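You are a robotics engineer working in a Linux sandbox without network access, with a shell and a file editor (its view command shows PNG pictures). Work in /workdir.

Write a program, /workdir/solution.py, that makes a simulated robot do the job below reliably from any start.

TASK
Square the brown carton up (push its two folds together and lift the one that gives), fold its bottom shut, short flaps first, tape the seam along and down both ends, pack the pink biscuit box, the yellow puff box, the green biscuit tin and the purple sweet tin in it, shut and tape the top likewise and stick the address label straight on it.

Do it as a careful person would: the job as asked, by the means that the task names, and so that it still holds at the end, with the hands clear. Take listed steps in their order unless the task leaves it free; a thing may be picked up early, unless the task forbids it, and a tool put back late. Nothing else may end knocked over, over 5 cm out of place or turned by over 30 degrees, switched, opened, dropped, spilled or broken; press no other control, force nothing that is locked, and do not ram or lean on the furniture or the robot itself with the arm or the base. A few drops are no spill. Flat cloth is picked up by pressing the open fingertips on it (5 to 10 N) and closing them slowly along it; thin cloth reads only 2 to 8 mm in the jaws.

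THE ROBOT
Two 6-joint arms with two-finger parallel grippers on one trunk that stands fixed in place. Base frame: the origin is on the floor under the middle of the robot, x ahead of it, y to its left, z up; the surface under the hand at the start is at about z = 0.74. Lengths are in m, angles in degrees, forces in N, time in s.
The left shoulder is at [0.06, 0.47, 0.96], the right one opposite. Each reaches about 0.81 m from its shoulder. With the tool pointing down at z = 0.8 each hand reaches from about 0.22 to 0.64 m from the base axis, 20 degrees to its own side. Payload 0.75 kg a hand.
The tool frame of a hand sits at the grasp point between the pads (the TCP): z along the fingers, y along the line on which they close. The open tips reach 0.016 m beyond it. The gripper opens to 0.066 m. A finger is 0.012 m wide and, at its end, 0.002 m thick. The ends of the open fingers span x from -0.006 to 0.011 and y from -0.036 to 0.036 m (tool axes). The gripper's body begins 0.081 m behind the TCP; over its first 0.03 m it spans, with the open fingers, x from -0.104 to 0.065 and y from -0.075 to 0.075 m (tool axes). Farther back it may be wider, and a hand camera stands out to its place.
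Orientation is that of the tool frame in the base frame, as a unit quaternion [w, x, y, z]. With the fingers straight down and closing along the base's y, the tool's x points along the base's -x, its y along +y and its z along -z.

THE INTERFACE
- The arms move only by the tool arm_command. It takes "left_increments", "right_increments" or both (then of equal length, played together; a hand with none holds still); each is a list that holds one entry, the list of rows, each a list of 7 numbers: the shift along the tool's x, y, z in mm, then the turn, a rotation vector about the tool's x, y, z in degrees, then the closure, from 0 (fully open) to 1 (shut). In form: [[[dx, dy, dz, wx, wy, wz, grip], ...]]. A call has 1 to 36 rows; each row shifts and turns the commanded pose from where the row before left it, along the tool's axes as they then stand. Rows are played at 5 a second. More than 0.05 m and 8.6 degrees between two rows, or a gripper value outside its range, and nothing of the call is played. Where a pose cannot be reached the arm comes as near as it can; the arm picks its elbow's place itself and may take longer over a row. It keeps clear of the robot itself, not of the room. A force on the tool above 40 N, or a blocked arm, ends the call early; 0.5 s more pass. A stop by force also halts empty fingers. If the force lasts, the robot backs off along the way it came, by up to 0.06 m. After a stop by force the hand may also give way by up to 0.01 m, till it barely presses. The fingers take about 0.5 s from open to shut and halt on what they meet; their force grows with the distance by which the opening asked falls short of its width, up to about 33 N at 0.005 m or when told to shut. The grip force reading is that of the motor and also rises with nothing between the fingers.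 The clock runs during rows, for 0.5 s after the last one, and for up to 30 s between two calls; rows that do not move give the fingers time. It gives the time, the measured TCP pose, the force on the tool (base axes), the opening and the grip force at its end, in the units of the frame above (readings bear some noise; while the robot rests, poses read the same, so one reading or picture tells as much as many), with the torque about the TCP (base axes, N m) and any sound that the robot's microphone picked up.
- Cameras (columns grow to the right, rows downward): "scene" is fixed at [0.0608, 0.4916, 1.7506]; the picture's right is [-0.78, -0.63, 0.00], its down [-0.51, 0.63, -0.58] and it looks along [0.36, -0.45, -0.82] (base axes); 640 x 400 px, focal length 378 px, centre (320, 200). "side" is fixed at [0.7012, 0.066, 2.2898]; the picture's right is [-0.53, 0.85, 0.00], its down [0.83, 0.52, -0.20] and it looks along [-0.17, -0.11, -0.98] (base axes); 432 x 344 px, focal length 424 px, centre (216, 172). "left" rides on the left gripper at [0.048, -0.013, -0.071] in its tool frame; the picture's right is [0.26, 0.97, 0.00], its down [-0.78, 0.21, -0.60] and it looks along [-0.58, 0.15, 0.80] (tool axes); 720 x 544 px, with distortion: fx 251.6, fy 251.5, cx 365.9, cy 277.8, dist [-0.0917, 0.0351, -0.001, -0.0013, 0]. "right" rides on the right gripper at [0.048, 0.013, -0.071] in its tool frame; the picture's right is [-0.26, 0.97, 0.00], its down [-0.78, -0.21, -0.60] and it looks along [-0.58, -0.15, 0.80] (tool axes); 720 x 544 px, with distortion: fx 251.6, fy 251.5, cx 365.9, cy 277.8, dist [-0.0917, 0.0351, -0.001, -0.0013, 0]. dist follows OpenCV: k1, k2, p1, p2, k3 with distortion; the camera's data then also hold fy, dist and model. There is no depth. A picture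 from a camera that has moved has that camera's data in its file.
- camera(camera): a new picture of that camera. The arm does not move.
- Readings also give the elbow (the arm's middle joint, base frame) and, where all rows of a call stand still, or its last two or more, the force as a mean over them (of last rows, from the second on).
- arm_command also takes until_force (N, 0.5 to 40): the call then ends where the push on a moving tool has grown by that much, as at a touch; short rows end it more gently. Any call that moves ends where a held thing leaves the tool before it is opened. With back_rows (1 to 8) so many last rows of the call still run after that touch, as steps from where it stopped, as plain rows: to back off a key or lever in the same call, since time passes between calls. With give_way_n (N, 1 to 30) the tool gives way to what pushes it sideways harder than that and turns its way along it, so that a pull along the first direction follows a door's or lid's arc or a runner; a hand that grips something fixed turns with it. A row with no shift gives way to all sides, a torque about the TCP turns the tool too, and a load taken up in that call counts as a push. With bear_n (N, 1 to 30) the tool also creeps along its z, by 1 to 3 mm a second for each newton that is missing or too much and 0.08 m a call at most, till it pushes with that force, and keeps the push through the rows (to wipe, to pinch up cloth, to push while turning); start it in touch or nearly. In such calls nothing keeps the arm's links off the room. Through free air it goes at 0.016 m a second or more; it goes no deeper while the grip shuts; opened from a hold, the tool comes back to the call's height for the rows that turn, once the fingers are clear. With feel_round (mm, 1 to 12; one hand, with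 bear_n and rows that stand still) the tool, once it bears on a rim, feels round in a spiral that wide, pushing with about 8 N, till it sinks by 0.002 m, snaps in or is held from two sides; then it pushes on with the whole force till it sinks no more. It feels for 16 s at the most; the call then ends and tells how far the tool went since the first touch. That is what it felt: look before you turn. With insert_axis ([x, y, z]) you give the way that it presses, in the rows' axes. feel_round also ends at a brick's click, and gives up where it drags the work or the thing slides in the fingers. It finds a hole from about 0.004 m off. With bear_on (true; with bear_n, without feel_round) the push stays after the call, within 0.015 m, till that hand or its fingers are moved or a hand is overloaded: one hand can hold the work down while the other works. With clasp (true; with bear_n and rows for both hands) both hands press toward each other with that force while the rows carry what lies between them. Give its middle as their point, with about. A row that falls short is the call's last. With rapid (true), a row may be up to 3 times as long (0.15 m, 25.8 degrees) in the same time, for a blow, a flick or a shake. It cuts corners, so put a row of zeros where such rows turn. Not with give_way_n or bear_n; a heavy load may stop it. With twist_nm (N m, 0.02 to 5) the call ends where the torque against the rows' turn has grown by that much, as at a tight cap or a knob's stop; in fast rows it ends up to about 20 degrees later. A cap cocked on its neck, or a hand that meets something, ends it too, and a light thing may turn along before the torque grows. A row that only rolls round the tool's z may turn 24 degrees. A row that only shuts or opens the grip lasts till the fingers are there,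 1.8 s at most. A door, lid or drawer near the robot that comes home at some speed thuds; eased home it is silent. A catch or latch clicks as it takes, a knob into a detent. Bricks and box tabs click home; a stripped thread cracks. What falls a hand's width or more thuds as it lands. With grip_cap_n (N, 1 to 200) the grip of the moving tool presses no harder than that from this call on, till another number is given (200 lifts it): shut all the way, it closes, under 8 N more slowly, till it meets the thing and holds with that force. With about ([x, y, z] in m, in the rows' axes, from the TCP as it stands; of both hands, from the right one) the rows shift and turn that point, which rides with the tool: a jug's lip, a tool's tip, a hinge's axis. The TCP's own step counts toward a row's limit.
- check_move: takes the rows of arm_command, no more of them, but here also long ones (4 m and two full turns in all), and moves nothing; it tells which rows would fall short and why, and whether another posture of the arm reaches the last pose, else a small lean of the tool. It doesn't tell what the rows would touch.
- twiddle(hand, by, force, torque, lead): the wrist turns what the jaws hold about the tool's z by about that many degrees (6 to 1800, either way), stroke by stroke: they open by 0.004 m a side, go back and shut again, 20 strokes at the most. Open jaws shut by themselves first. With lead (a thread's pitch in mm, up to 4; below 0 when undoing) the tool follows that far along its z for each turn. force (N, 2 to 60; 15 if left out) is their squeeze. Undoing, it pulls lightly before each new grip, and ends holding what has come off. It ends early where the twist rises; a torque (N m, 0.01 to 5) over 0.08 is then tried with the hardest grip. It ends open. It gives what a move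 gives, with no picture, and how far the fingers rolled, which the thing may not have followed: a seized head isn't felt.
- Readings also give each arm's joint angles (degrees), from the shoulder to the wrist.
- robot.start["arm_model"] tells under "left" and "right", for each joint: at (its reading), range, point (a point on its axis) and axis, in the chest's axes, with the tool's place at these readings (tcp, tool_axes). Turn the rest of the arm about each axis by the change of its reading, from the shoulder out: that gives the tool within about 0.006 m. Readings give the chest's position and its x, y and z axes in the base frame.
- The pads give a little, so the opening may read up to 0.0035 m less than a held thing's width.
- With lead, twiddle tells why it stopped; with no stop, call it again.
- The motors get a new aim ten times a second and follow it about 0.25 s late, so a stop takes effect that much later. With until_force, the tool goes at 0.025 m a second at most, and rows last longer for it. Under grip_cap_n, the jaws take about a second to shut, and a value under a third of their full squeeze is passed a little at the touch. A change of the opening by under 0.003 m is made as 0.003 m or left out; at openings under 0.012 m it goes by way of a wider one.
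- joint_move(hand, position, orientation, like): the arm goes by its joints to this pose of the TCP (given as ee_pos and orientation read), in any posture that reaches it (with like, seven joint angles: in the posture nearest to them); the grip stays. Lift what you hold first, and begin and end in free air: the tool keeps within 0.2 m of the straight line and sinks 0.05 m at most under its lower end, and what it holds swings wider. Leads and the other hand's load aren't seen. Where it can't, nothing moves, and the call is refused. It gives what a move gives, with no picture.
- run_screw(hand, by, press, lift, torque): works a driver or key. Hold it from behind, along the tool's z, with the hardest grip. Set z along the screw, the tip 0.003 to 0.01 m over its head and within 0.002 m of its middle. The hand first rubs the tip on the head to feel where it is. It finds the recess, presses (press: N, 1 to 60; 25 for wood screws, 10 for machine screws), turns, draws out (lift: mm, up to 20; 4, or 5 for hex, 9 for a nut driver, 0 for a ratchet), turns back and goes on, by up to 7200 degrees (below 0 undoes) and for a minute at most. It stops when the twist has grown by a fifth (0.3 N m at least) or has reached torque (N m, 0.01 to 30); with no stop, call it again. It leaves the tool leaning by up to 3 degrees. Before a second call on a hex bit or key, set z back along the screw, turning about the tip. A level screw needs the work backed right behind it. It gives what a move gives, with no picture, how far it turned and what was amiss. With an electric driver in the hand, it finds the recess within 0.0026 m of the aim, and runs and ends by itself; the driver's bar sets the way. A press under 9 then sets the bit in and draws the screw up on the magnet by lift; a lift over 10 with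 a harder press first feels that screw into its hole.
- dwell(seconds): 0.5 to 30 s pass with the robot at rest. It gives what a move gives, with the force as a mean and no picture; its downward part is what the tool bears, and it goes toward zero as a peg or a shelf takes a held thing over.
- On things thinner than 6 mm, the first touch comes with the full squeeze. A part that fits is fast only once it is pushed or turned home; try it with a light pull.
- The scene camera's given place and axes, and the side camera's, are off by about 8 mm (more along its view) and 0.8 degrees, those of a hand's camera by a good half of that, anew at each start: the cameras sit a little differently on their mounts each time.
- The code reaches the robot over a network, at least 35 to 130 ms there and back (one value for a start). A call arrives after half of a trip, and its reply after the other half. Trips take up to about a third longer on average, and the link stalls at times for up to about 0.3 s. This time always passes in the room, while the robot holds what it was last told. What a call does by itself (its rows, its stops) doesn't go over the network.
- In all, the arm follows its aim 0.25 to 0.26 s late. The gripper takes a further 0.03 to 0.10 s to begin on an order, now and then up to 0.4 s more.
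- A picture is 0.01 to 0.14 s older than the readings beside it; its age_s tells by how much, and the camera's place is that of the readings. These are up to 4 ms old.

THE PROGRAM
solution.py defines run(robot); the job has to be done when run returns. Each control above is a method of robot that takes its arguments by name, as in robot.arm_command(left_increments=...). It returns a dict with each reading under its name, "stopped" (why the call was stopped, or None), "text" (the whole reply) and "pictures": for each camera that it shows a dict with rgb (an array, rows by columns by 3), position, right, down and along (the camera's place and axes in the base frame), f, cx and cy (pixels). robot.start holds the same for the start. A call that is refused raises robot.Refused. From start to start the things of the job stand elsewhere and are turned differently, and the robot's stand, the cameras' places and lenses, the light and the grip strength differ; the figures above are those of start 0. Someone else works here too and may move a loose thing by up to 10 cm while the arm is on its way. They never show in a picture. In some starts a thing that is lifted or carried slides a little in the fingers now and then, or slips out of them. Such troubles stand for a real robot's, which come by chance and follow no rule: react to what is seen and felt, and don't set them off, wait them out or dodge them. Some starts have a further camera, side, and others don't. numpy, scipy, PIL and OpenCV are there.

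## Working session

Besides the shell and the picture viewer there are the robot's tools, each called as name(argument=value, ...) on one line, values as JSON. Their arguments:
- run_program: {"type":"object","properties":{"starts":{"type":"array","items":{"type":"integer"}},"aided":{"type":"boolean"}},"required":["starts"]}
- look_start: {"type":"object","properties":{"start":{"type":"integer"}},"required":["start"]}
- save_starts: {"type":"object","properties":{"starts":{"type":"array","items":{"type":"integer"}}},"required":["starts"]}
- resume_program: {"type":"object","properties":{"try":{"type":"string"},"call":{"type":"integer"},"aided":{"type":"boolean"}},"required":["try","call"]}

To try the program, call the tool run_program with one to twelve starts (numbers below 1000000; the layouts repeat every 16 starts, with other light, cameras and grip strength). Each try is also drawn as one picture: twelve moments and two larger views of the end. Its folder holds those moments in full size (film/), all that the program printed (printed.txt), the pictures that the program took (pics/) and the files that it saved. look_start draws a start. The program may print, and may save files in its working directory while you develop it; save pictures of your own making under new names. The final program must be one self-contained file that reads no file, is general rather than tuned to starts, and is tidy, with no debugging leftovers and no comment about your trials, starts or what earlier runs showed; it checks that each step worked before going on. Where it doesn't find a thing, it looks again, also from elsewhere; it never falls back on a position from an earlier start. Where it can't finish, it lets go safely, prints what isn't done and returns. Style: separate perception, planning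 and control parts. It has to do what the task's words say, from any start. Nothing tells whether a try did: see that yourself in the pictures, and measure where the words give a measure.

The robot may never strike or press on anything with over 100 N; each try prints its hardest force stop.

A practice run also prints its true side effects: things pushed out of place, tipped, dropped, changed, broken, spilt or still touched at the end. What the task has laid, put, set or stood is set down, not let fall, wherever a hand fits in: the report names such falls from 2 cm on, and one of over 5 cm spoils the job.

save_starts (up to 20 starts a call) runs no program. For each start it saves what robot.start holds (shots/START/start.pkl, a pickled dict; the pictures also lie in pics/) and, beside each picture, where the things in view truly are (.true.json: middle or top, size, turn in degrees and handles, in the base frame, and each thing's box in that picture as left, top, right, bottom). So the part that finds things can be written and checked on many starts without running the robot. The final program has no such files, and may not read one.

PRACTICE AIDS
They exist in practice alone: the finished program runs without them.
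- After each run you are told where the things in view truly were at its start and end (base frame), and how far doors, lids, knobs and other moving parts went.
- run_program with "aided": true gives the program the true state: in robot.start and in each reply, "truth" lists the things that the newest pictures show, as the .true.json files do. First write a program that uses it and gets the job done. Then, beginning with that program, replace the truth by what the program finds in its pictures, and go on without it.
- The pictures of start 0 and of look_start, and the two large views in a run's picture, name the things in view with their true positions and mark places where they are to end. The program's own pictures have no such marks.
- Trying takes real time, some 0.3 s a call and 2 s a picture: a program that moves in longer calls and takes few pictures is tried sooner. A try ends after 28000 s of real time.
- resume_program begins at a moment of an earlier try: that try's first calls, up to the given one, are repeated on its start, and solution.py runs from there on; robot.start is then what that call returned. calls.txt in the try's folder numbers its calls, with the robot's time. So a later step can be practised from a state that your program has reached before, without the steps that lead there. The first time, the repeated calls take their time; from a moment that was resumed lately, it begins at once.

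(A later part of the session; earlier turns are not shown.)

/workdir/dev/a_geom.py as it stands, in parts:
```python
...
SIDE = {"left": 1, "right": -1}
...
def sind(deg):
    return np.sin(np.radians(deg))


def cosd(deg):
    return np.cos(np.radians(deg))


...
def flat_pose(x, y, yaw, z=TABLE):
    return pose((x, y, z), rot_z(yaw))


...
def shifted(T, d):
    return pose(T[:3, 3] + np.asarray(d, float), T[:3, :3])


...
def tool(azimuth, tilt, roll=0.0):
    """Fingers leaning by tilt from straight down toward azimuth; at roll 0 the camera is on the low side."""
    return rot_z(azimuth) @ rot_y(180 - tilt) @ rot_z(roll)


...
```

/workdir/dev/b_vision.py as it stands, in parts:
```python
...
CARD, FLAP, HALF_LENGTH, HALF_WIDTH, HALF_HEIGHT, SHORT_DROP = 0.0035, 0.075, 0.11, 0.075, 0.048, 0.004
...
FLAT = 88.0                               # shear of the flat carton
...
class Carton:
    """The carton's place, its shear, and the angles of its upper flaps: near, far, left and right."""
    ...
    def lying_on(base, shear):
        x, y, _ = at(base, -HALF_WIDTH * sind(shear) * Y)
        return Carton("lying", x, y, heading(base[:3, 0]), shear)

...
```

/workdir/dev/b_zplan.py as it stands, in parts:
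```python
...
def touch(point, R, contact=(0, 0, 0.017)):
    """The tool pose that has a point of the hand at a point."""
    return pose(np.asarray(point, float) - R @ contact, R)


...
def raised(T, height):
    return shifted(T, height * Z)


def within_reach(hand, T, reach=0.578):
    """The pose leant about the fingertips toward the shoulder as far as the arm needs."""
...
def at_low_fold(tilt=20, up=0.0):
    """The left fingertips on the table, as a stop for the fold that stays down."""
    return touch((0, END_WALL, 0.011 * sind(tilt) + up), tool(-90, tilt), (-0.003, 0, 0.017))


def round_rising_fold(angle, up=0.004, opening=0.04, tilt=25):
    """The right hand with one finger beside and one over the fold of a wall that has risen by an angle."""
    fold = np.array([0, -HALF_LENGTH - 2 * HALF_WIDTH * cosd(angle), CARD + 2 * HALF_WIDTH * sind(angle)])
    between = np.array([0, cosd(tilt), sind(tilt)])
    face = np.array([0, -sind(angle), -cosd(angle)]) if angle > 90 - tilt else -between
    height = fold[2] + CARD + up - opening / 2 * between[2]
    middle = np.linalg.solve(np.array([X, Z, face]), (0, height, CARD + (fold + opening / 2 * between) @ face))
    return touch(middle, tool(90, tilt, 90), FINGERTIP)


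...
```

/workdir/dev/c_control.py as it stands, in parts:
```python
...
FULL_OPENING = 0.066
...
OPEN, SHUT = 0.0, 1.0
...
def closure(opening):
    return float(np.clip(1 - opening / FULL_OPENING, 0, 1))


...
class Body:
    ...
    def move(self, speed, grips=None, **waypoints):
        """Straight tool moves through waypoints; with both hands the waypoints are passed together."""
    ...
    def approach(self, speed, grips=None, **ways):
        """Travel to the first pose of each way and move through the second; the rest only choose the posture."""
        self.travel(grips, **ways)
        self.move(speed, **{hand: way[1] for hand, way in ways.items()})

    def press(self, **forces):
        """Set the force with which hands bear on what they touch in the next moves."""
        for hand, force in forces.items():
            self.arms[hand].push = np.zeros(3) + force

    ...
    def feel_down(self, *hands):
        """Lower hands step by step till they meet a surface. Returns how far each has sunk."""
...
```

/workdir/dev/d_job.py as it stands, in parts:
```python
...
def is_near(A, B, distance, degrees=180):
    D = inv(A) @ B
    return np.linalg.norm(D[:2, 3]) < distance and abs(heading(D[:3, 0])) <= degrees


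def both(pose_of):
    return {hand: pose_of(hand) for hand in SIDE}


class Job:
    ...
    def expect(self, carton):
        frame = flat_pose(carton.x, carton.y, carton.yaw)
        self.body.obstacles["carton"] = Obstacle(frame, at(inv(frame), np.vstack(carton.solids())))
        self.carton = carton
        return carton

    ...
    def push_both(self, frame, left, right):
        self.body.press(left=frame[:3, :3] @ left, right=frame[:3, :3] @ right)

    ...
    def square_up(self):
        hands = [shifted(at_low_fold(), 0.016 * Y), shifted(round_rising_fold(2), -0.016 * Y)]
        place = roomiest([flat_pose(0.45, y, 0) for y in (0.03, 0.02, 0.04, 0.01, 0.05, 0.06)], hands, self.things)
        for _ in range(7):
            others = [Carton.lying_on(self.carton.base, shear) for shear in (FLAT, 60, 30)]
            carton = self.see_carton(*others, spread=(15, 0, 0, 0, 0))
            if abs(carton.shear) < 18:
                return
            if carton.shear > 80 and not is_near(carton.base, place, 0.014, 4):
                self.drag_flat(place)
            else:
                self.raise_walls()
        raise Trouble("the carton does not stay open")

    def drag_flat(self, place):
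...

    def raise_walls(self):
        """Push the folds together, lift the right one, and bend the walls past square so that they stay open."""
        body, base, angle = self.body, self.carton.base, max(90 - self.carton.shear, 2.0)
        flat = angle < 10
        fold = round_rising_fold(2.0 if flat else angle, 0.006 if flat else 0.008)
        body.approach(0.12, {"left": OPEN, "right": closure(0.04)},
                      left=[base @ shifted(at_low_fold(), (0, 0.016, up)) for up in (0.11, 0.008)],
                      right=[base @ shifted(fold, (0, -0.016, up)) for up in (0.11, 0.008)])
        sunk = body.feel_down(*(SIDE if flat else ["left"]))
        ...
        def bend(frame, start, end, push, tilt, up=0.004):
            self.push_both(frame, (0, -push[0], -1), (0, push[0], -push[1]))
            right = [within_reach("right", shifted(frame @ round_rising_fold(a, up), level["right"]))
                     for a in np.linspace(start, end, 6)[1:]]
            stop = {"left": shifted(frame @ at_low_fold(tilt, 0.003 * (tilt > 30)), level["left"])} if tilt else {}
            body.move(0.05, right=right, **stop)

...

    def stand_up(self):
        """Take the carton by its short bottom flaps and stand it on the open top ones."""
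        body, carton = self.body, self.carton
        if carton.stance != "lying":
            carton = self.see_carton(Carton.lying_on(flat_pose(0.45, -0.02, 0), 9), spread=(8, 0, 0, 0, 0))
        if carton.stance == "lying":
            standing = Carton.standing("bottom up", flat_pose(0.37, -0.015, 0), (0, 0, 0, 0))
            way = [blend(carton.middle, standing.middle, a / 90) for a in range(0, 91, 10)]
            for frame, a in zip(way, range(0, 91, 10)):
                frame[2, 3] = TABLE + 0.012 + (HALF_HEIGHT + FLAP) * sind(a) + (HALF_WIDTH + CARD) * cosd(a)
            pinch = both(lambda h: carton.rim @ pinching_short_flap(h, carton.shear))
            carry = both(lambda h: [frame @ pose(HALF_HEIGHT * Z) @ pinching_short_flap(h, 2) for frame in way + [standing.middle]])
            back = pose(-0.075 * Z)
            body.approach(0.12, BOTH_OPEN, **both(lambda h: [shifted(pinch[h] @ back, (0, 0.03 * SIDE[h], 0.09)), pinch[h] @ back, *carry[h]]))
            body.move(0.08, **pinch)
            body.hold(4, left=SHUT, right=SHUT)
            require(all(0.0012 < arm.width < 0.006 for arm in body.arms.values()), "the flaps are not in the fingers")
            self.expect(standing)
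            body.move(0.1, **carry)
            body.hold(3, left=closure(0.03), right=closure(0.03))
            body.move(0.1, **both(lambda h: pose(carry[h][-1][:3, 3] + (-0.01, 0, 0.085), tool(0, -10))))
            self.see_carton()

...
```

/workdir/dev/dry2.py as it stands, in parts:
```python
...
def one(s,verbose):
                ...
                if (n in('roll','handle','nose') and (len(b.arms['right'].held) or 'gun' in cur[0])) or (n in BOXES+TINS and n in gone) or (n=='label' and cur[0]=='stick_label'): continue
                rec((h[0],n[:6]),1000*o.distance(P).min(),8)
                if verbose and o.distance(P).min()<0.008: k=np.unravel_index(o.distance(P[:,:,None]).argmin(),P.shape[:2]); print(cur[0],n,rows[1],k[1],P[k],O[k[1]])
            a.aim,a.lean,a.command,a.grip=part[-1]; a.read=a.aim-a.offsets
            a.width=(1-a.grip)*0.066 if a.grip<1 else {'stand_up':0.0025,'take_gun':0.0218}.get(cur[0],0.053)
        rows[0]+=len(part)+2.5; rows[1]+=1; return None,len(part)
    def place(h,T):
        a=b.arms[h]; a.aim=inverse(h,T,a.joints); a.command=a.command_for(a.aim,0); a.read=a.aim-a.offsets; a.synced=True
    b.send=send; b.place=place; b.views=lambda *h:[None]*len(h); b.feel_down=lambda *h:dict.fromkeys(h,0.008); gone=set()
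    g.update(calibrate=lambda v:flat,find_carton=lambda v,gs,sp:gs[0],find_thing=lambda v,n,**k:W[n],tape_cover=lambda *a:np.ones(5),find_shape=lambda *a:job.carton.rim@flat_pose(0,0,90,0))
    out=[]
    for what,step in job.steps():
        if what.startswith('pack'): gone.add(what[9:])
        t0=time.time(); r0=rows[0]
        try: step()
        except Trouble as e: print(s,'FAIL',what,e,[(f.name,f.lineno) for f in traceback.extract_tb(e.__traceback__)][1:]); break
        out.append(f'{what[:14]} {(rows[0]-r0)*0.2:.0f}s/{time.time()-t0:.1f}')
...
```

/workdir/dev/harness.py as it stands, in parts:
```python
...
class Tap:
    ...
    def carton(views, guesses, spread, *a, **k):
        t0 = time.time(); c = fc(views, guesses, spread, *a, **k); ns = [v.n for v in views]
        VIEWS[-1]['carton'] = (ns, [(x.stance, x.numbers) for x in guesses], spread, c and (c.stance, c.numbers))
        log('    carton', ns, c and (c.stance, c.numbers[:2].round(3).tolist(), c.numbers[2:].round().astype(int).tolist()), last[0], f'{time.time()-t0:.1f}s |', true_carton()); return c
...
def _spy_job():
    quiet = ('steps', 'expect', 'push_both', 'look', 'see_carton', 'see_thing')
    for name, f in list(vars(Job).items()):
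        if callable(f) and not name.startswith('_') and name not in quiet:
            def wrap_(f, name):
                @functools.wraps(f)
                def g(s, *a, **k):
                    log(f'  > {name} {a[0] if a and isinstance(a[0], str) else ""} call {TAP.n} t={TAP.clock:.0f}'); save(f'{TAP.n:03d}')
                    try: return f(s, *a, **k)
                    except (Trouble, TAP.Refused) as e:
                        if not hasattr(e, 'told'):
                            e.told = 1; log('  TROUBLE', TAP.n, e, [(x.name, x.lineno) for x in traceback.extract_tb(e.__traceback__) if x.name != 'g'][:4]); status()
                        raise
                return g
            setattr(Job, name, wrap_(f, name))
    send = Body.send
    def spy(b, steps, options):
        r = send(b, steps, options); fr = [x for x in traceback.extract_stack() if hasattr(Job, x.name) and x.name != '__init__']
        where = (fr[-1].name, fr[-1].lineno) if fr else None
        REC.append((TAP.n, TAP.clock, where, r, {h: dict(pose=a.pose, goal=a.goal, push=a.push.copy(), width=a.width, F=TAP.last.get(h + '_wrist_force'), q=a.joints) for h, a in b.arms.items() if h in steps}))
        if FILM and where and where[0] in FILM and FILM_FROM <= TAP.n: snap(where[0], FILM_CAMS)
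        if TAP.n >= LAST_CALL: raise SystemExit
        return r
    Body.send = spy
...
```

```bash
cd /workdir/runs/080*; cat log.txt | cut -c1-220; python3 /workdir/dev/mont.py $(ls pics/*right.png | tail -4) $(ls pics/*left.png | tail -4) -g 0.7 -r -c 4 -s 0.5
```

```text
== 2 square the carton up
  > square_up  call 110 t=155
    carton [113, 114] ('lying', [0.446, -0.033], [0, 87, 0, 0, 0, 0]) (316, 2, 100) 0.4s | mid [ 0.45  -0.03   0.746] yaw 0.0 tilt 0 bbf=0 btf=0 bw=178 fbf=0 ftf=0 lbf=0 ltf=0 lw=2 rbf=-0 rtf=-0 rw=2 
  > raise_walls  call 114 t=158
    snap 124 raise_walls mid [ 0.448 -0.03   0.76 ] yaw -1.0 tilt 4 bbf=0 btf=0 bw=178 fbf=0 ftf=0 lbf=0 ltf=0 lw=2 rbf=-0 rtf=-0 rw=2  [0.447, -0.141, 0.766]
    snap 127 raise_walls mid [ 0.448 -0.03   0.764] yaw -1.0 tilt 5 bbf=0 btf=0 bw=178 fbf~0 ftf~0 lbf=0 ltf=0 lw=2 rbf=-0 rtf=-0 rw=2  [0.447, -0.14, 0.773]
    snap 130 raise_walls mid [ 0.452 -0.017  0.814] yaw 0.0 tilt 22 bbf=0 btf=0 bw=178 fbf~0 ftf~0 lbf=0 ltf=0 lw=2 rbf=-0 rtf=-0 rw=2  [0.451, -0.12, 0.853]
    snap 133 raise_walls mid [ 0.458 -0.091  0.815] yaw -1.0 tilt 21 bbf=0 btf=0 bw=178 fbf~0 ftf~0 lbf=0 ltf=0 lw=2 rbf=-0 rtf=-0 rw=2  [0.456, -0.195, 0.853]
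gave up
end 133 176.0 mid [ 0.458 -0.091  0.815] yaw -1.0 tilt 21 bbf=0 btf=0 bw=178 fbf~0 ftf~0 lbf=0 ltf=0 lw=2 rbf=-0 rtf=-0 rw=2 
```

View /workdir/v/a.png

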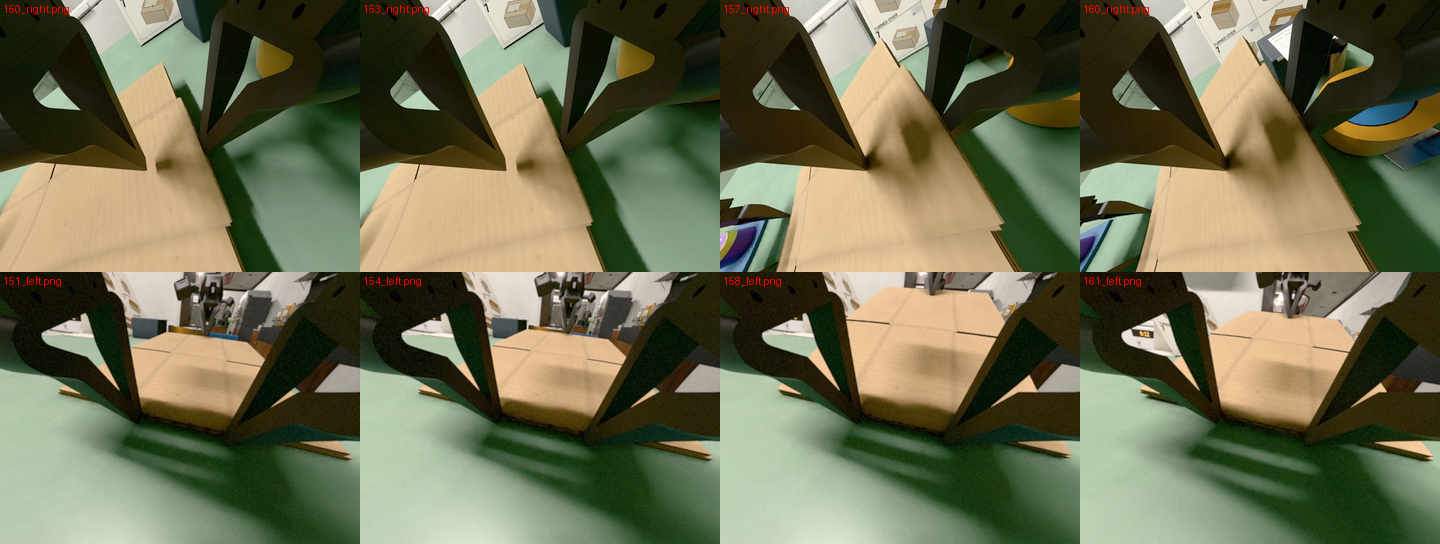

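```bash
cd /workdir/dev; cat e1.py; cat old_d_task.txt | head -50; for r in 010 011 012 013 014 015 016 017 018; do echo "-- $r"; sed -n '/^def experiment/,$p' ../runs/${r}_*/solution.py | cut -c1-260 | head -24; done 2>/dev/null | head -150
```

```text
def experiment(b):
    restore(b,'../007_start2/state_low.pkl')
    Rl=tool(-90,25); Rr=tool(90,25); C=(-0.003,0,0.017)
    b.move(0.02,left=cp((0.45,0.157,0.7462),Rl,C),right=cp((0.45,-0.2215,0.7465),Rr,C))
    for y in (-0.212,-0.209,-0.206):
        b.move(0.02,right=cp((0.45,y,0.7465),Rr,C)); b.hold(2,right=0); status(b,'push')
    snap(b,'push',['right','scene'])
    def arc(t,r=0.141,R=Rr): return cp((0.45,-0.065-r*cosd(t),0.7415+r*sind(t)),R,C)
    last=2
    for t in (10,25,50,75,92):
        b.move(0.05,right=[arc(a) for a in np.linspace(last,t,5)[1:]]); last=t; status(b,f'a{t}'); snap(b,f'a{t}',['scene'])
    snap(b,'up',['right','left']); save(b,'up')
    b.move(0.05,right=[arc(a) for a in np.linspace(last,50,5)[1:]]); snap(b,'back')
    b.hold(10,right=0); snap(b,'back2')


# ======================================================================
# Planning
# ======================================================================

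ROLLER_RADIUS = 0.011
ROLLER = pose((0.140, -0.051, 0.001), np.c_[(-cosd(55), -sind(55), 0), (0, 0, 1), (cosd(145), sind(145), 0)])
GUN_GRASP = pose((-0.040, -0.018, 0.001), tool(0, 0, 180))
GUN_NOSE = np.array((0.14, -0.051, -0.029))
GUN_LOAD = (0.42, at(inv(GUN_GRASP), (0.02, 0, 0)))


def touch(point, R, contact=(0, 0, 0.017)):
    """The tool pose that has a point of the hand at a point."""
    return pose(np.asarray(point, float) - R @ contact, R)


def finger_touch(point, R, opening, side):
    """The tool pose that has the tip of the finger on one side at a point."""
    return touch(point, R, (0.0025, np.sign(R[:, 1] @ side) * (opening / 2 + 0.001), 0.017))


def aim_tool(z, x):
    y = unit(np.cross(z, x))
    return np.c_[np.cross(y, unit(z)), y, unit(z)]


def within_reach(hand, T, reach=0.578):
    """The pose leant about the fingertips toward the shoulder as far as the arm needs."""
    tip = at(T, (0, 0, TIP))
    axis = unit(np.cross(-T[:3, 2], shoulder(hand) - tip))
    for lean in range(0, 60, 2):
        leant = about(tip, rot_vec(axis * lean)) @ T
        if np.linalg.norm(at(leant, (0, 0, -HAND_LENGTH)) - shoulder(hand)) < reach:
            break
    return leant


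def on_flap(angle, radius, off=CARD):
    """How far inward and how far up from its hinge a point on a flap's outer face lies."""
    return radius * sind(angle) - off * cosd(angle), radius * cosd(angle) + off * sind(angle)


def over_short_wall(hand, inward, up):
    """Fingers open along the seam, the inner one at a place counted from the short flap's hinge."""
    s = SIDE[hand]
    return finger_touch((0.022, s * (HALF_LENGTH - inward), up - SHORT_DROP), tool(0, 15), FULL_OPENING, -s * Y)


-- 010
def experiment(b):
    restore(b,'../007_start2/state_low.pkl')
    Rl=tool(-90,25); Rr=tool(90,25); C=(-0.003,0,0.017)
    b.move(0.02,left=cp((0.45,0.156,0.7455),Rl,C),right=cp((0.45,-0.216,0.7455),Rr,C))
    status(b,'pre')
    for f in (8,14,20,26,30):
        z=[[[0,0,0,0,0,0,0]]*10]
        r=b.note(b.robot.arm_command(left_increments=z,right_increments=z,bear_n=f,clasp=True))
        status(b,f'clasp{f}'); snap(b,f'c{f}',['scene','right'])
        if b.robot.truth['brown carton right wall']['now']>15: break
-- 011
def experiment(b):
    restore(b,'../007_start2/state_low.pkl')
    Rl=tool(-90,25); Rr=tool(90,25); C=(-0.003,0,0.017)
    b.move(0.02,left=cp((0.45,0.154,0.7455),Rl,C),right=cp((0.45,-0.208,0.7455),Rr,C))
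    status(b,'pre')
    b.move(0.04,right=cp((0.45,-0.200,0.775),Rr,C)); status(b,'lift'); snap(b,'lift',['scene','right','left']); save(b,'lift')
    for f in (8,12,16,20,23):
        z=[[[0,0,0,0,0,0,0]]*12]
        r=b.note(b.robot.arm_command(left_increments=z,right_increments=z,bear_n=f,clasp=True))
        status(b,f'clasp{f}'); snap(b,f'c{f}',['scene']); log(b.robot.truth['brown carton right wall'])
        if b.robot.truth['brown carton right wall']['now']>8: break
    snap(b,'end',['left','right'])
-- 012
def experiment(b):
    restore(b,'../011_start2/state_lift.pkl'); b.robot.n=28; b.note(b.robot.start)
    old={h:b.arms[h].command for h in SIDE}
    b.hold(3,left=0,right=0); status(b,'still')
    resync(b)
    Rl=tool(-90,25); Rr=tool(90,25); C=(-0.003,0,0.017)
    def arc(t,r=0.146,R=Rr,d=0.012): return cp((0.455,-0.062-r*cosd(t)-0.0035*sind(t),0.7435+r*sind(t)-d),R,C)
    last=15
    for t in (30,50):
        b.move(0.05,right=[arc(a) for a in np.linspace(last,t,5)[1:]]); last=t; status(b,f'a{t}'); snap(b,f'a{t}',['scene'])
    b.move(0.05,left=cp((0.455,0.160,0.762),tool(-90,55),C),right=arc(65,R=tool(90,50))); last=65; status(b,'tilt'); snap(b,'tilt')
    Rr=tool(90,55)
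    for t in (90,100,110):
        b.move(0.05,right=[arc(a,R=Rr) for a in np.linspace(last,t,5)[1:]]); last=t; status(b,f'a{t}'); snap(b,f'a{t}',['scene'])
        b.move(0.05,right=[arc(a,R=Rr) for a in np.linspace(last,t-30,5)[1:]]); last=t-30; snap(b,f'r{t}',['scene'])
        b.robot.dwell(seconds=5); snap(b,f'w{t}',['scene']); save(b,f'r{t}')
        if ang(b,'left wall')>88: break
-- 013
def experiment(b):
    restore(b,'../007_start2/state_low.pkl')
    L,R=b.arms['left'],b.arms['right']
    Rl=tool(-90,25); Rr=tool(90,25); C=(-0.003,0,0.017)
    def press(f,d=(0,1,0)): d=unit(d); R.push=f*d; L.push=-f*d
    Tl=cp((0.45,0.155,0.7455),Rl,C)
    b.move(0.02,left=Tl,right=cp((0.45,-0.215,0.7455),Rr,C)); status(b,'pre')
    press(4); b.hold(4,left=0,right=0); status(b,'p4')
    d=(0,1,-0.09)
    press(4,d); b.move(0.04,left=Tl,right=cp((0.45,-0.213,0.778),Rr,C)); status(b,'lift')
    for f in (7,10,12,14,16,18):
        press(f,d); b.hold(5,left=0,right=0); status(b,f'p{f}'); snap(b,f'c{f}',['scene'])
        if ang(b,'right wall')>8: break
    save(b,'pop')
    press(3); b.hold(5,left=0,right=0); status(b,'p3'); snap(b,'p3'); save(b,'p3')
    def arc(t,r=0.150,R=Rr,d=0.010): return cp((0.45,-0.065-r*cosd(t)-0.0035*sind(t),0.7435+r*sind(t)-d),R,C)
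    last=15
    for t,f in ((30,2),(50,1)):
        press(f); b.move(0.05,left=Tl,right=[arc(a) for a in np.linspace(last,t,5)[1:]]); last=t; status(b,f'a{t}'); snap(b,f'a{t}',['scene'])
    save(b,'a50')
    press(0)
    b.move(0.05,left=[shifted(Tl,(0,0.005,0.012)),cp((0.45,0.162,0.765),tool(-90,52),C)],right=[arc(55),arc(65,R=tool(90,50))]); last=65; status(b,'tilt'); snap(b,'tilt')
    Rr=tool(90,60)
    for t in (90,100,110):
-- 014
def experiment(b):
    restore(b,'../013_start2/state_a90.pkl')
    L,R=b.arms['left'],b.arms['right']
    snap(b,'held',['side','right','left'])
    b.move(0.08,right=shifted(R.goal,(0,-0.03,0.0))); snap(b,'b1')
    b.move(0.08,right=shifted(R.goal,(0,-0.05,0.01))); snap(b,'b2')
    b.move(0.08,right=shifted(R.goal,(0,-0.08,0.02))); snap(b,'b3')
    b.move(0.08,left=shifted(L.goal,(0,0.02,0.06))); snap(b,'b4')
    b.robot.dwell(seconds=10); snap(b,'w',['scene','right','left']); save(b,'free')
-- 015
def experiment(b):
    restore(b,'../014_start2/state_free.pkl')
    L,R=b.arms['left'],b.arms['right']
    y0=-0.057; C=(0.008,0,0.017)
    Tl=cp((0.449,0.166,0.7455),tool(-90,20,180),C)
    b.swing(left=shifted(L.goal,(0,-0.02,0.08)),right=shifted(R.goal,(0,0.03,0.03)))
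    q=inverse('left',shifted(Tl,(0,0.005,0.09)),L.aim); log(q,L.aim)
    b.swing(left=q,right=inverse('right',shifted(vee(26,y0),(0,-0.025,0.05)),R.aim),grips={'right':closure(0.04)})
    b.move(0.06,left=[shifted(Tl,(0,0.005,0.01)),Tl],right=[shifted(vee(26,y0),(0,-0.015,0.008)),vee(26,y0,up=0.008)]); status(b,'at'); snap(b,'at',['scene','right']); save(b,'at')
    last=26
    for t,up,fy,fz in ((45,0.006,3,-1),(60,0.003,3,-2),(72,0,4,-8)):
        R.push=np.array([0,fy,fz]); L.push=np.array([0,-2,0])
        b.move(0.05,left=Tl,right=[vee(a,y0,up=up) for a in np.linspace(last,t,5)[1:]]); last=t; status(b,f'a{t}'); snap(b,f'a{t}')
    save(b,'a72')
    R.push=np.array([0,5,-13]); b.hold(3,right=R.grip); L.push=np.zeros(3)
    b.move(0.05,left=shifted(Tl,(0,0.02,0.02))); b.move(0.15,left=shifted(Tl,(0,0.12,0.15))); status(b,'alone'); snap(b,'alone')
    for t,fy,fz in ((90,3,-10),(105,2,-7),(120,1,-5),(135,0,-4),(150,0,-3)):
        R.push=np.array([0,fy,fz])
        b.move(0.05,right=[vee(a,y0) for a in np.linspace(last,t,5)[1:]]); last=t; status(b,f'a{t}',['right']); snap(b,f'a{t}'); save(b,f'a{t}')
    R.push=np.zeros(3)
    for t in (120,90,70):
        b.move(0.05,right=[vee(a,y0,up=0.004) for a in np.linspace(last,t,5)[1:]]) if t>70 else b.move(0.05,right=shifted(R.goal,(0,-0.08,0.02))); last=t; snap(b,f'r{t}')
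    b.robot.dwell(seconds=10); snap(b,'w'); save(b,'free')
-- 016
def experiment(b):
    restore(b,'../015_start2/state_at.pkl')
    L,R=b.arms['left'],b.arms['right']
    y0=-0.06-0.07; C=(0.008,0,0.017)
    Tl=cp((0.449,0.164-0.07,0.7455),tool(-90,20,180),C)
    b.move(0.06,right=shifted(vee(26,y0,up=0.008),(0,-0.003,0)))
    b.move(0.04,left=Tl); snap(b,'pushed')
    y0=b.robot.truth['brown carton']['centre'][1]-0.11
    Tl=cp((0.449,y0+0.224,0.749),tool(-90,42,180),C)
    b.move(0.06,left=[shifted(L.goal,(0,0.005,0.01)),shifted(Tl,(0,0.004,0.005)),Tl],right=vee(26,y0,up=0.008)); status(b,'at')
    last=26
    for t,up,fy,fz in ((60,0.003,3,-2),(80,0,4,-4),(94,0,4,-10)):
        R.push=np.array([0,fy,fz]); L.push=np.array([0,-2,0])
        b.move(0.05,left=Tl,right=[vee(a,y0,up=up) for a in np.linspace(last,t,7)[1:]]); last=t; status(b,f'a{t}'); snap(b,f'a{t}')
    save(b,'a94')
    R.push=np.array([0,3,-13]); b.hold(3,right=R.grip); L.push=np.zeros(3)
    b.move(0.05,left=shifted(Tl,(0,0.02,0.01))); b.move(0.15,left=shifted(Tl,(0,0.18,0.12))); status(b,'alone'); snap(b,'alone')
    if ang(b,'left wall')<85: return
    for t,fy,fz in ((105,2,-10),(120,1,-6),(135,0,-4),(150,0,-3)):
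        R.push=np.array([0,fy,fz])
        b.move(0.05,right=[vee(a,y0) for a in np.linspace(last,t,5)[1:]]); last=t; status(b,f'a{t}',['right']); snap(b,f'a{t}'); save(b,f'a{t}')
    R.push=np.zeros(3)
    for t in (120,90,70):
        b.move(0.05,right=[vee(a,y0,up=0.004) for a in np.linspace(last,t,5)[1:]]) if t>70 else b.move(0.05,right=shifted(R.goal,(0,-0.08,0.02))); last=t; snap(b,f'r{t}')
-- 017
def experiment(b):
    restore(b,'../015_start2/state_at.pkl')
    L,R=b.arms['left'],b.arms['right']
    y0=-0.06-0.07; C=(0.008,0,0.017)
    Tl=cp((0.449,0.164-0.07,0.7455),tool(-90,20,180),C)
    b.move(0.06,right=shifted(vee(26,y0,up=0.008),(0,-0.003,0)))
    b.move(0.04,left=Tl); snap(b,'pushed')
    y0=b.robot.truth['brown carton']['centre'][1]-0.11
    Tl=cp((0.449,y0+0.224,0.760),tool(-90,53),(-0.003,0,0.017))
    b.move(0.15,left=shifted(L.goal,(0,0.01,0.12))); b.swing(left=inverse('left',shifted(Tl,(0,0.005,0.10)),np.array([19,22,103,65,55,-111])))
    b.move(0.08,left=[shifted(Tl,(0,0.004,0.005)),Tl],right=vee(26,y0,up=0.008)); status(b,'at')
    b.move(0.03,left=shifted(Tl,(0,0,-0.008))); Tl0=L.goal; status(b,'low'); save(b,'at')
    last=26
    for t,up,fy,fz in ((60,0.003,3,-2),(80,0,4,-4),(93,0,4,-10)):
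        R.push=np.array([0,fy,fz]); L.push=np.array([0,-2,0])
        b.move(0.05,left=Tl0,right=[vee(a,y0,up=up) for a in np.linspace(last,t,7)[1:]]); last=t; status(b,f'a{t}'); snap(b,f'a{t}')
    save(b,'a94')
    R.push=np.array([0,3,-13]); b.hold(3,right=R.grip); L.push=np.zeros(3)
    b.move(0.05,left=shifted(Tl,(0,0.02,0.01))); b.move(0.15,left=shifted(Tl,(0,0.18,0.12))); status(b,'alone'); snap(b,'alone')
    if ang(b,'left wall')<85: return
    for t,fy,fz in ((105,2,-10),(120,1,-6),(135,0,-4),(150,0,-3)):
        R.push=np.array([0,fy,fz])
        b.move(0.05,right=[vee(a,y0) for a in np.linspace(last,t,5)[1:]]); last=t; status(b,f'a{t}',['right']); snap(b,f'a{t}'); save(b,f'a{t}')
```

```bash
cd /workdir/runs; cut -c1-200 013_*/log.txt | grep -v '!' | head -48; cut -c1-200 014_*/log.txt | tail -4;  cut -c1-200 017_*/log.txt | grep -v '!' | tail -28
```

```text
18 pre l p [0.451 0.167 0.758] err [ 1.   1.6 -1.3] F [-3.9  3.4  3.2] M [ 0.   -0.07  0.07] w 0.0657
18 pre r p [ 0.449 -0.227  0.758] err [-0.7 -2.1 -1.6] F [-4.1 -2.1  2.1] M [0.01 0.07 0.02] w 0.066
19 p4 l p [0.45  0.166 0.758] err [ 0.5  1.4 -1.8] F [-2.8  6.1  2.3] M [ 0.   -0.03  0.04] w 0.0657
19 p4 r p [ 0.45  -0.227  0.758] err [ 0.2 -1.7 -1.2] F [-2.9 -6.   1.6] M [-0.09 -0.02  0.05] w 0.066
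20 lift l p [0.451 0.166 0.758] err [ 0.6  1.4 -2.1] F [-2.8  6.7  2.2] M [ 0.07 -0.03  0.07] w 0.0657
20 lift r p [ 0.449 -0.225  0.787] err [-0.6 -2.3 -4.9] F [ 1.  -4.7 -3.2] M [-0.02 -0.12 -0.12] w 0.066
21 p7 l p [0.45  0.166 0.758] err [ 0.3  1.3 -2.1] F [-2.1  9.4  2.7] M [ 0.17 -0.08  0.04] w 0.0657
21 p7 r p [ 0.45  -0.225  0.79 ] err [-0.1 -2.  -2.6] F [ 3.4 -7.  -2.6] M [-0.19  0.04 -0.03] w 0.066
22 c7 carton [0.45, 0.045, 0.75] yaw -90.0 tilt 4 bbf=0 btf~0 bw=178 fbf~0 ftf=0 lbf=0 ltf=0 lw=2 rbf=-0 rtf~-0 rw=2 
23 p10 l p [0.45  0.166 0.758] err [ 0.3  1.2 -2.1] F [-0.3 11.1  2.7] M [0.17 0.05 0.  ] w 0.0657
23 p10 r p [ 0.449 -0.225  0.79 ] err [-0.5 -1.8 -2.1] F [  1.2 -10.5  -2.1] M [-0.17 -0.1  -0.12] w 0.066
24 c10 carton [0.45, 0.045, 0.75] yaw -90.0 tilt 4 bbf=0 btf~0 bw=178 fbf~0 ftf=0 lbf=0 ltf=0 lw=2 rbf=-0 rtf~-0 rw=2 
25 p12 l p [0.45  0.166 0.758] err [-0.2  0.9 -2.1] F [ 0.7 12.2  2.1] M [0.16 0.09 0.03] w 0.0657
25 p12 r p [ 0.448 -0.223  0.791] err [-1.5  0.1 -1.4] F [  1.2 -11.7  -2.1] M [-0.19 -0.2  -0.18] w 0.066
26 c12 carton [0.45, 0.044, 0.742] yaw -89.0 tilt 0 bbf=0 btf~0 bw=167 fbf~0 ftf=0 lbf=0 ltf=0 lw=13 rbf=-0 rtf~-0 rw=13 
== saved pop call 26
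27 p3 l p [0.449 0.165 0.757] err [-1.4  0.6 -2.6] F [-3.4  5.9  1.2] M [ 0.1   0.09 -0.04] w 0.0657
27 p3 r p [ 0.449 -0.224  0.791] err [-0.8 -1.  -1. ] F [ 1.2 -3.8 -2.7] M [-0.05  0.02  0.01] w 0.066
28 p3 carton [0.449, 0.045, 0.747] yaw -90.0 tilt 2 bbf=0 btf~0 bw=172 fbf~0 ftf=0 lbf=0 ltf=0 lw=8 rbf=-0 rtf~-0 rw=8 
== saved p3 call 28
29 a30 l p [0.452 0.17  0.757] err [ 2.2  4.8 -2.7] F [-0.6  4.7 -0.7] M [ 0.07  0.16 -0.09] w 0.0657
29 a30 r p [ 0.454 -0.216  0.819] err [ 3.5 -9.9 -3.3] F [ 1.1 -5.5 -2.7] M [ 0.01 -0.17  0.02] w 0.066
30 a30 carton [0.452, 0.049, 0.756] yaw -90.0 tilt 7 bbf~0 btf=0 bw=173 fbf=0 ftf=0 lbf=0 ltf=0 lw=7 rbf=-0 rtf~-0 rw=7 
31 a50 l p [0.453 0.17  0.757] err [ 2.7  5.3 -2.9] F [-1.1  5.5  1.7] M [ 0.09 -0.17 -0.08] w 0.0657
31 a50 r p [ 0.453 -0.182  0.859] err [ 2.8 -8.2 -3.5] F [-1.3 -3.8 -1. ] M [-0.13 -0.12 -0.02] w 0.066
32 a50 carton [0.452, 0.048, 0.743] yaw -90.0 tilt 1 bbf=0 btf=0 bw=136 fbf~0 ftf=0 lbf=0 ltf=0 lw=44 rbf=-0 rtf=-0 rw=44 
== saved a50 call 32
33 tilt l p [0.451 0.181 0.77 ] err [ 1.   4.2 -2.9] F [0.4 2.2 0.5] M [ 0.18 -0.04 -0.05] w 0.0657
33 tilt r p [ 0.454 -0.152  0.879] err [ 4.  -5.1  0.4] F [ 0.5 -1.2  2.6] M [-0.09 -0.06  0.06] w 0.066
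34 tilt carton [0.45, 0.055, 0.752] yaw -90.0 tilt 5 bbf~0 btf=0 bw=117 fbf=0 ftf=0 lbf=0 ltf=0 lw=63 rbf=-0 rtf=-0 rw=63 
35 a90 l p [0.452 0.183 0.77 ] err [ 1.6  6.  -3.2] F [-0.8  1.2  0.2] M [ 0.12 -0.06 -0.06] w 0.0657
35 a90 r p [ 0.456 -0.088  0.897] err [ 5.8 -3.3  7.5] F [-3.5 -3.4  8. ] M [0.17 0.34 0.15] w 0.066
36 a90 carton [0.451, 0.057, 0.753] yaw -90.0 tilt 6 bbf~0 btf=0 bw=90 fbf=-0 ftf=0 lbf=0 ltf=0 lw=90 rbf=-0 rtf=-0 rw=90 
== saved a90 call 36
38 r90 carton [0.449, 0.053, 0.761] yaw -89.0 tilt 0 bbf=0 btf=0 bw=133 fbf~-0 ftf=0 lbf=0 ltf=0 lw=47 rbf=-0 rtf=-0 rw=47 
40 w90 carton [0.448, 0.052, 0.76] yaw -90.0 tilt 1 bbf=0 btf=0 bw=133 fbf~-0 ftf=0 lbf=0 ltf=0 lw=47 rbf~-0 rtf=-0 rw=47 
== saved r90 call 40
41 a100 l p [0.448 0.18  0.769] err [-1.8  2.5 -4. ] F [-1.1 -0.1  0.4] M [ 0.05 -0.01 -0.01] w 0.0657
41 a100 r p [ 0.45  -0.06   0.886] err [ 0.3 -1.2 -0.7] F [-4.5 -3.2  1.5] M [0.05 0.05 0.09] w 0.066
42 a100 carton [0.448, 0.064, 0.813] yaw -89.0 tilt 27 bbf=0 btf=0 bw=137 fbf~-0 ftf=0 lbf=0 ltf=0 lw=43 rbf=-0 rtf=-0 rw=43 
== saved a100 call 42
44 r100 carton [0.448, 0.053, 0.774] yaw -89.0 tilt 7 bbf=0 btf=0 bw=138 fbf~-0 ftf~0 lbf=0 ltf=0 lw=42 rbf=-0 rtf=-0 rw=42 
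46 w100 carton [0.448, 0.053, 0.774] yaw -89.0 tilt 7 bbf=0 btf=0 bw=138 fbf~-0 ftf~0 lbf=0 ltf=0 lw=42 rbf=-0 rtf=-0 rw=42 
== saved r100 call 46
47 a110 l p [0.451 0.184 0.768] err [ 0.8  6.8 -4.9] F [ 0.1  3.9 -0.8] M [-0.08  0.07 -0.02] w 0.0657
47 a110 r p [ 0.458 -0.043  0.88 ] err [ 7.6 -9.9 -0.7] F [-3.2 -6.7  3.4] M [0.07 0.01 0.2 ] w 0.066
48 a110 carton [0.452, 0.071, 0.818] yaw -89.0 tilt 31 bbf=0 btf=0 bw=139 fbf~-0 ftf~0 lbf=0 ltf=0 lw=41 rbf=-0 rtf=-0 rw=41 
== saved a110 call 48
45 b3 carton [0.449, 0.053, 0.742] yaw -90.0 tilt 0 bbf~0 btf~0 bw=154 fbf=-0 ftf=0 lbf=0 ltf=0 lw=26 rbf~-0 rtf=-0 rw=26 
47 b4 carton [0.449, 0.053, 0.742] yaw -90.0 tilt 0 bbf~0 btf~0 bw=154 fbf=-0 ftf=0 lbf=0 ltf=0 lw=26 rbf~-0 rtf~-0 rw=26 
51 w carton [0.449, 0.053, 0.742] yaw -90.0 tilt 0 bbf~0 btf~0 bw=154 fbf=-0 ftf=0 lbf=0 ltf=0 lw=26 rbf~-0 rtf~-0 rw=26 
== saved free call 51
65 a60 carton [0.453, -0.011, 0.742] yaw -90.0 tilt 0 bbf=0 btf=0 bw=125 fbf~-0 ftf~0 lbf=0 ltf=0 lw=56 rbf=-0 rtf=-0 rw=56 
66 a80 l p [0.454 0.118 0.759] err [ 5.3  6.8 -1.3] F [0.1 7.2 2.4] M [ 0.    0.06 -0.28] w 0.0657
66 a80 r p [ 0.457 -0.145  0.912] err [ 5.8 -1.1 10.5] F [-3.3 -7.7 14.7] M [-0.26  0.08 -0.05] w 0.0396
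67 a80 carton [0.455, -0.01, 0.742] yaw -90.0 tilt 0 bbf=0 btf=0 bw=102 fbf~-0 ftf~0 lbf=0 ltf=0 lw=78 rbf=-0 rtf=-0 rw=78 
68 a93 l p [0.456 0.12  0.758] err [ 6.9  8.7 -1.4] F [0.8 7.4 0.7] M [-0.09  0.07 -0.29] w 0.0657
68 a93 r p [ 0.457 -0.111  0.916] err [ 5.5  2.  12.3] F [ 0.8 -4.8 17.6] M [-0.25  0.1  -0.01] w 0.0389
69 a93 carton [0.455, -0.011, 0.742] yaw -90.0 tilt 0 bbf=0 btf=0 bw=89 fbf~-0 ftf~0 lbf=0 ltf=0 lw=91 rbf=-0 rtf=-0 rw=91 
== saved a94 call 69
72 alone l p [0.449 0.292 0.887] err [-0.2  0.4 -0.9] F [ 5.2  0.1 -2.6] M [ 0.04 -0.08  0.06] w 0.0657
72 alone r p [ 0.457 -0.111  0.916] err [ 5.3  2.2 12.2] F [ 0.3 -2.7 18.7] M [-0.22  0.02 -0.08] w 0.0389
73 alone carton [0.455, -0.011, 0.742] yaw -90.0 tilt 0 bbf=0 btf=0 bw=89 fbf~-0 ftf~0 lbf=0 ltf~0 lw=91 rbf=-0 rtf=-0 rw=91 
74 a105 r p [ 0.457 -0.081  0.913] err [ 5.   4.1 14.4] F [ 0.9 -1.8 16.3] M [-0.06 -0.01 -0.05] w 0.0386
75 a105 carton [0.455, -0.011, 0.742] yaw -90.0 tilt 0 bbf=0 btf=0 bw=77 fbf~-0 ftf~0 lbf=0 ltf~0 lw=103 rbf=-0 rtf=-0 rw=103 
== saved a105 call 75
76 a120 r p [ 0.446 -0.05   0.88 ] err [-5.7  4.3 -4.3] F [-4.1 -2.3  3.5] M [-0.01  0.1   0.05] w 0.0396
77 a120 carton [0.444, -0.049, 0.742] yaw -89.0 tilt 0 bbf=0 btf=0 bw=49 fbf=0 ftf=0 lbf~0 ltf~0 lw=131 rbf=-0 rtf=-0 rw=132 
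== saved a120 call 77
78 a135 r p [ 0.459 -0.031  0.873] err [ 7.  -1.5 13.2] F [-5.9 -9.3 16.8] M [-0.37  0.24  0.02] w 0.0396
79 a135 carton [0.457, -0.036, 0.742] yaw -90.0 tilt 0 bbf=0 btf=0 bw=45 fbf=0 ftf=0 lbf~0 ltf~0 lw~131 rbf=-0 rtf=-0 rw=135 
== saved a135 call 79
80 a150 r p [ 0.469 -0.013  0.873] err [17.   4.4 44.2] F [-4.1 -7.2 29. ] M [-0.69  0.33  0.07] w 0.0389
81 a150 carton [0.467, -0.017, 0.742] yaw -90.0 tilt 0 bbf=0 btf=0 bw=45 fbf=0 ftf=0 lbf~0 ltf~0 lw~131 rbf=-0 rtf=-0 rw=135 
== saved a150 call 81
83 r120 carton [0.447, -0.041, 0.743] yaw -87.0 tilt 1 bbf=0 btf=0 bw=52 fbf=0 ftf=1 lbf~0 ltf~0 lw~131 rbf=-0 rtf=-0 rw=128 
85 r90 carton [0.447, -0.087, 0.745] yaw -87.0 tilt 2 bbf=0 btf=0 bw=64 fbf=0 ftf=1 lbf~0 ltf~0 lw=116 rbf=-0 rtf=-0 rw=116 
87 r70 carton [0.448, -0.166, 0.755] yaw -87.0 tilt 6 bbf=0 btf=0 bw=70 fbf=0 ftf~1 lbf~0 ltf~0 lw=110 rbf=-0 rtf=-0 rw=110 
89 w carton [0.447, -0.172, 0.756] yaw -88.0 tilt 7 bbf=0 btf=0 bw=69 fbf=0 ftf~1 lbf~0 ltf~0 lw=111 rbf=-0 rtf=-0 rw=111 
== saved free call 89
```

```bash
cd /workdir/dev; python3 - <<'EOF'
s=open('b_zplan.py').read()
s=s.replace('''def round_rising_fold(angle, up=0.004, opening=0.04, tilt=25):
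    """The right hand with one finger beside and one over the fold of a wall that has risen by an angle."""
    fold = np.array([0, -HALF_LENGTH - 2 * HALF_WIDTH * cosd(angle), CARD + 2 * HALF_WIDTH * sind(angle)])
''','''def rising_fold(angle):
    return np.array([0, -HALF_LENGTH - 2 * HALF_WIDTH * cosd(angle), CARD + 2 * HALF_WIDTH * sind(angle)])


def against_rising_fold(angle):
    """The right fingertips side by side against the fold of a wall that has risen by an angle."""
    tilt, below = np.interp(angle, (50, 70), (23, 55)), np.interp(angle, (2, 60), (0.004, 0.008))
    return touch(rising_fold(angle) - (0, CARD, below), tool(90, tilt), (-0.003, 0, 0.017))


def round_rising_fold(angle, up=0.004, opening=0.04, tilt=25):
    """The right hand with one finger beside that fold and one over it."""
    fold = rising_fold(angle)
''')
open('b_zplan.py','w').write(s)
s=open('d_job.py').read()
a=s.index("    def raise_walls(self):"); b=s.index("    def stand_up(self):")
s=s[:a]+'''    def bend(self, base, level, right_pose, angles, push, tilt=None):
        """Lead the right fold up through some angles, while the left hand, leaning by tilt, backs the low one."""
        self.push_both(base, (0, -push[0], -1), (0, push[0], -push[1]))
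        right = [within_reach("right", raised(base @ right_pose(a), level)) for a in np.linspace(*angles, 6)[1:]]
        left = {"left": raised(base @ at_low_fold(tilt, 0.003 * (tilt > 30)), level)} if tilt else {}
        self.body.move(0.05, right=right, **left)

    def reach_folds(self, right, opening):
        """Come down beside both folds. Returns how much higher than expected the left hand finds the table."""
        base = self.carton.base
        self.body.approach(0.12, {"left": OPEN, "right": closure(opening)},
                           left=[base @ shifted(at_low_fold(), (0, 0.016, up)) for up in (0.11, 0.007)],
                           right=[base @ shifted(right, (0, -0.016, up)) for up in (0.11, 0.007)])
        return 0.007 - self.body.feel_down("left")["left"]

    def pop_open(self):
        """Push the folds together and lift the right one, till the creases keep the walls a little apart."""
        body, base = self.body, self.carton.base
        aside = flat_pose(0.45, min(base[1, 3], -0.04), 0)
        level = self.reach_folds(against_rising_fold(2), FULL_OPENING)
        body.feel_down("right")
        self.push_both(base, (0, -4, -1), (0, 4, -1))
        body.move(0.025, left=raised(base @ at_low_fold(), level),
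                  right=shifted(self.right.pose, 0.016 * base[:3, 1]))
        for frame, angles, push, tilt in (
                (base, (2, 14), (5, 0), 20), (base, (14, 15), (14, 1), 20), (base, (15, 22), (14, 2), 20),
                (base, (22, 50), (8, 2), 20), (aside, (50, 50), (6, 2), 28), (aside, (50, 55), (6, 2), 53),
                (aside, (55, 85), (5, 3), 53), (aside, (85, 55), (3, 1), 53), (aside, (55, 50), (3, 1), 28),
                (base, (50, 50), (3, 1), 20), (base, (50, 22), (0, 0), 20)):
            self.bend(frame, level, against_rising_fold, angles, push, tilt)
        body.press(left=0, right=0)
        body.move(0.08, **both(lambda h: [shifted(body.arms[h].goal, (0, 0.015 * SIDE[h], up)) for up in (0.004, 0.1)]))
        self.expect(Carton.lying_on(base, 68))

    def raise_walls(self):
        """Bend the walls well past square, so that they spring back to about square."""
        body, base, angle = self.body, self.carton.base, 90 - self.carton.shear
        aside, half_up = flat_pose(0.45, min(base[1, 3], -0.04), 0), max(angle, 50)
        level = self.reach_folds(round_rising_fold(angle, 0.008), 0.04)
        body.move(0.025, left=raised(base @ at_low_fold(), level), right=raised(base @ round_rising_fold(angle, 0.008), level))
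        for frame, angles, push, tilt in (
                (base, (angle, half_up), (4, 2), 20), (aside, (half_up, half_up), (4, 2), 28),
                (aside, (half_up, half_up), (4, 2), 53), (aside, (half_up, 75), (4, 4), 53), (aside, (75, 93), (4, 8), 53)):
            self.bend(frame, level, round_rising_fold, angles, push, tilt)
        body.press(left=0, right=(0, 3, -12))
        body.move(0.05, left=shifted(self.left.goal, (0, 0.012, 0.015)), right=self.right.goal)
        body.move(0.15, left=[shifted(self.left.goal, d) for d in ((0, 0.01, 0.07), (0, 0.13, 0.13))])
        for start, push in ((93, (2, 9)), (107, (1, 6)), (121, (0, 4))):
            self.bend(aside, level - 0.002, round_rising_fold, (start, start + 14), push)
        body.press(left=0, right=0)
        body.move(0.04, right=[shifted(self.right.goal, (0, -back, up)) for back, up in ((0.015, 0.03), (0.04, 0.05), (0.07, 0.075))])
        body.move(0.15, right=shifted(self.right.goal, (0, -0.05, 0.04)))
        self.expect(Carton.lying_on(aside, 9))

'''+s[b:]
s=s.replace("shifted(round_rising_fold(2), -0.016 * Y)]","shifted(against_rising_fold(2), -0.016 * Y)]")
s=s.replace("""            if carton.shear > 80 and not is_near(carton.base, place, 0.014, 4):
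                self.drag_flat(place)
            else:
                self.raise_walls()
""","""            if carton.shear < 79:
                self.raise_walls()
            elif is_near(carton.base, place, 0.014, 4):
                self.pop_open()
            else:
                self.drag_flat(place)
""")
s=s.replace("for shear in (FLAT, 60, 30)]","for shear in (FLAT, 65, 35)]")
open('d_job.py','w').write(s)
s=open('harness.py').read()
s=s.replace("quiet = ('steps',","quiet = ('bend', 'reach_folds', 'dab', 'steps',")
open('harness.py','w').write(s)
EOF
sed -i 's/if hasattr(Job,f.name) and f.name!=.__init__.\]/if hasattr(Job,f.name) and f.name not in ("__init__","bend","reach_folds")]/; s/dict.fromkeys(h,0.008)/dict.fromkeys(h,0.007)/' dry2.py; python3 dry2.py | grep -E "FAIL|pop|raise|drag|Error"; ./mk 'TRIES=1; STOP=4; RESUME="/workdir/runs/078_start2/state_110.pkl"; FILM=("bend",)'
```

```text
pop_open r roll {1: 5, 3: 5, 15: 5, 2: 7, 5: 7} 7
```

resume_program(try="078_start2", call=110, aided=true)

```text
start 2: the program ran to its end; ended at 256 s after 84 calls; force stops 0; side effects: none; picture: runs/081_start2/film.png
truly, at the start (base frame, m): brown carton middle [0.45, 0.045, 0.742], turned -90.0 degrees; pink biscuit box middle [0.372, 0.39, 0.766], turned -90.0 degrees; brown carton inside top [0.407, 0.045, 0.818], turned -90.0 degrees; yellow puff box middle [0.468, 0.39, 0.766], turned -90.0 degrees; green biscuit tin middle [0.372, 0.282, 0.766], turned -90.0 degrees; purple sweet tin middle [0.468, 0.282, 0.766], turned -90.0 degrees; address label middle [0.654, -0.345, 0.815], turned -90.0 degrees; order board middle [0.42, 0.345, 0.744], turned -90.0 degrees; brown carton back bottom flap middle [0.363, -0.105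, 0.751], turned to 0.0 degrees (shut 90.0, open 0.0); brown carton front bottom flap middle [0.363, 0.045, 0.742], turned to 0.0 degrees (shut 90.0, open 0.0); brown carton left bottom flap middle [0.367, 0.08, 0.748], turned to 0.0 degrees (shut 90.0, open 0.0); brown carton right bottom flap middle [0.367, -0.14, 0.744], turned to -0.0 degrees (shut 90.0, open 0.0); brown carton back wall middle [0.45, -0.105, 0.751], turned to 178.0 degrees (shut 90.0, open 0.0); brown carton left wall middle [0.45, 0.08, 0.748], turned to 2.0 degrees (shut 90.0, open 0.0); brown carton right wall middle [0.45, -0.14, 0.744], turned to 2.0 degrees (shut 90.0, open 0.0); brown carton back top flap middle [0.536, -0.105, 0.751], turned to 0.0 degrees (shut 90.0, open 0.0)
truly, at the end (base frame, m): brown carton middle [0.294, -0.011, 0.864], turned -89.0 degrees; pink biscuit box middle [0.372, 0.39, 0.766], turned -90.0 degrees; brown carton inside top [0.371, -0.01, 0.906], turned -89.0 degrees; yellow puff box middle [0.468, 0.39, 0.766], turned -90.0 degrees; green biscuit tin middle [0.372, 0.282, 0.766], turned -90.0 degrees; purple sweet tin middle [0.468, 0.282, 0.766], turned -90.0 degrees; address label middle [0.654, -0.345, 0.815], turned -90.0 degrees; brown carton left bottom flap middle [0.37, 0.098, 0.946], turned to 0.1 degrees (shut 90.0, open 0.0); brown carton right bottom flap middle [0.372, -0.126, 0.946], turned to -0.1 degrees (shut 90.0, open 0.0); brown carton front bottom flap middle [0.294, -0.011, 0.95], turned to 0.1 degrees (shut 90.0, open 0.0); brown carton left wall middle [0.37, 0.098, 0.864], turned to 87.1 degrees (shut 90.0, open 0.0); brown carton back bottom flap middle [0.448, -0.017, 0.95], turned to 0.0 degrees (shut 90.0, open 0.0); brown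 carton right wall middle [0.372, -0.126, 0.864], turned to 87.1 degrees (shut 90.0, open 0.0); brown carton back wall middle [0.448, -0.017, 0.864], turned to 92.9 degrees (shut 90.0, open 0.0); brown carton left top flap middle [0.37, 0.098, 0.782], turned to 0.0 degrees (shut 90.0, open 0.0); brown carton right top flap middle [0.372, -0.126, 0.782], turned to 0.1 degrees (shut 90.0, open 0.0)
truly, parts that move: brown carton back bottom flap turns from 90 (shut) to 0 (open) degrees: 0 at the start, 0 to 0 on the way, 0 at the end; brown carton front bottom flap turns from 90 (shut) to 0 (open) degrees: 0 at the start, 0 to 0.2 on the way, 0.1 at the end; brown carton left bottom flap turns from 90 (shut) to 0 (open) degrees: 0 at the start, -0.1 to 0.1 on the way, 0.1 at the end; brown carton right bottom flap turns from 90 (shut) to 0 (open) degrees: -0 at the start, -0.6 to -0 on the way, -0.1 at the end; brown carton back wall turns from 90 (shut) to 0 (open) degrees: 178 at the start, 45 to 178 on the way, 92.9 at the end; brown carton left wall turns from 90 (shut) to 0 (open) degrees: 2 at the start, 2 to 135 on the way, 87.1 at the end; brown carton right wall turns from 90 (shut) to 0 (open) degrees: 2 at the start, 2 to 135 on the way, 87.1 at the end; brown carton back top flap turns from 90 (shut) to 0 (open) degrees: 0 at the start, 0 to 0 on the way, 0 at the end
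The carton is packed, taped and labelled.
```

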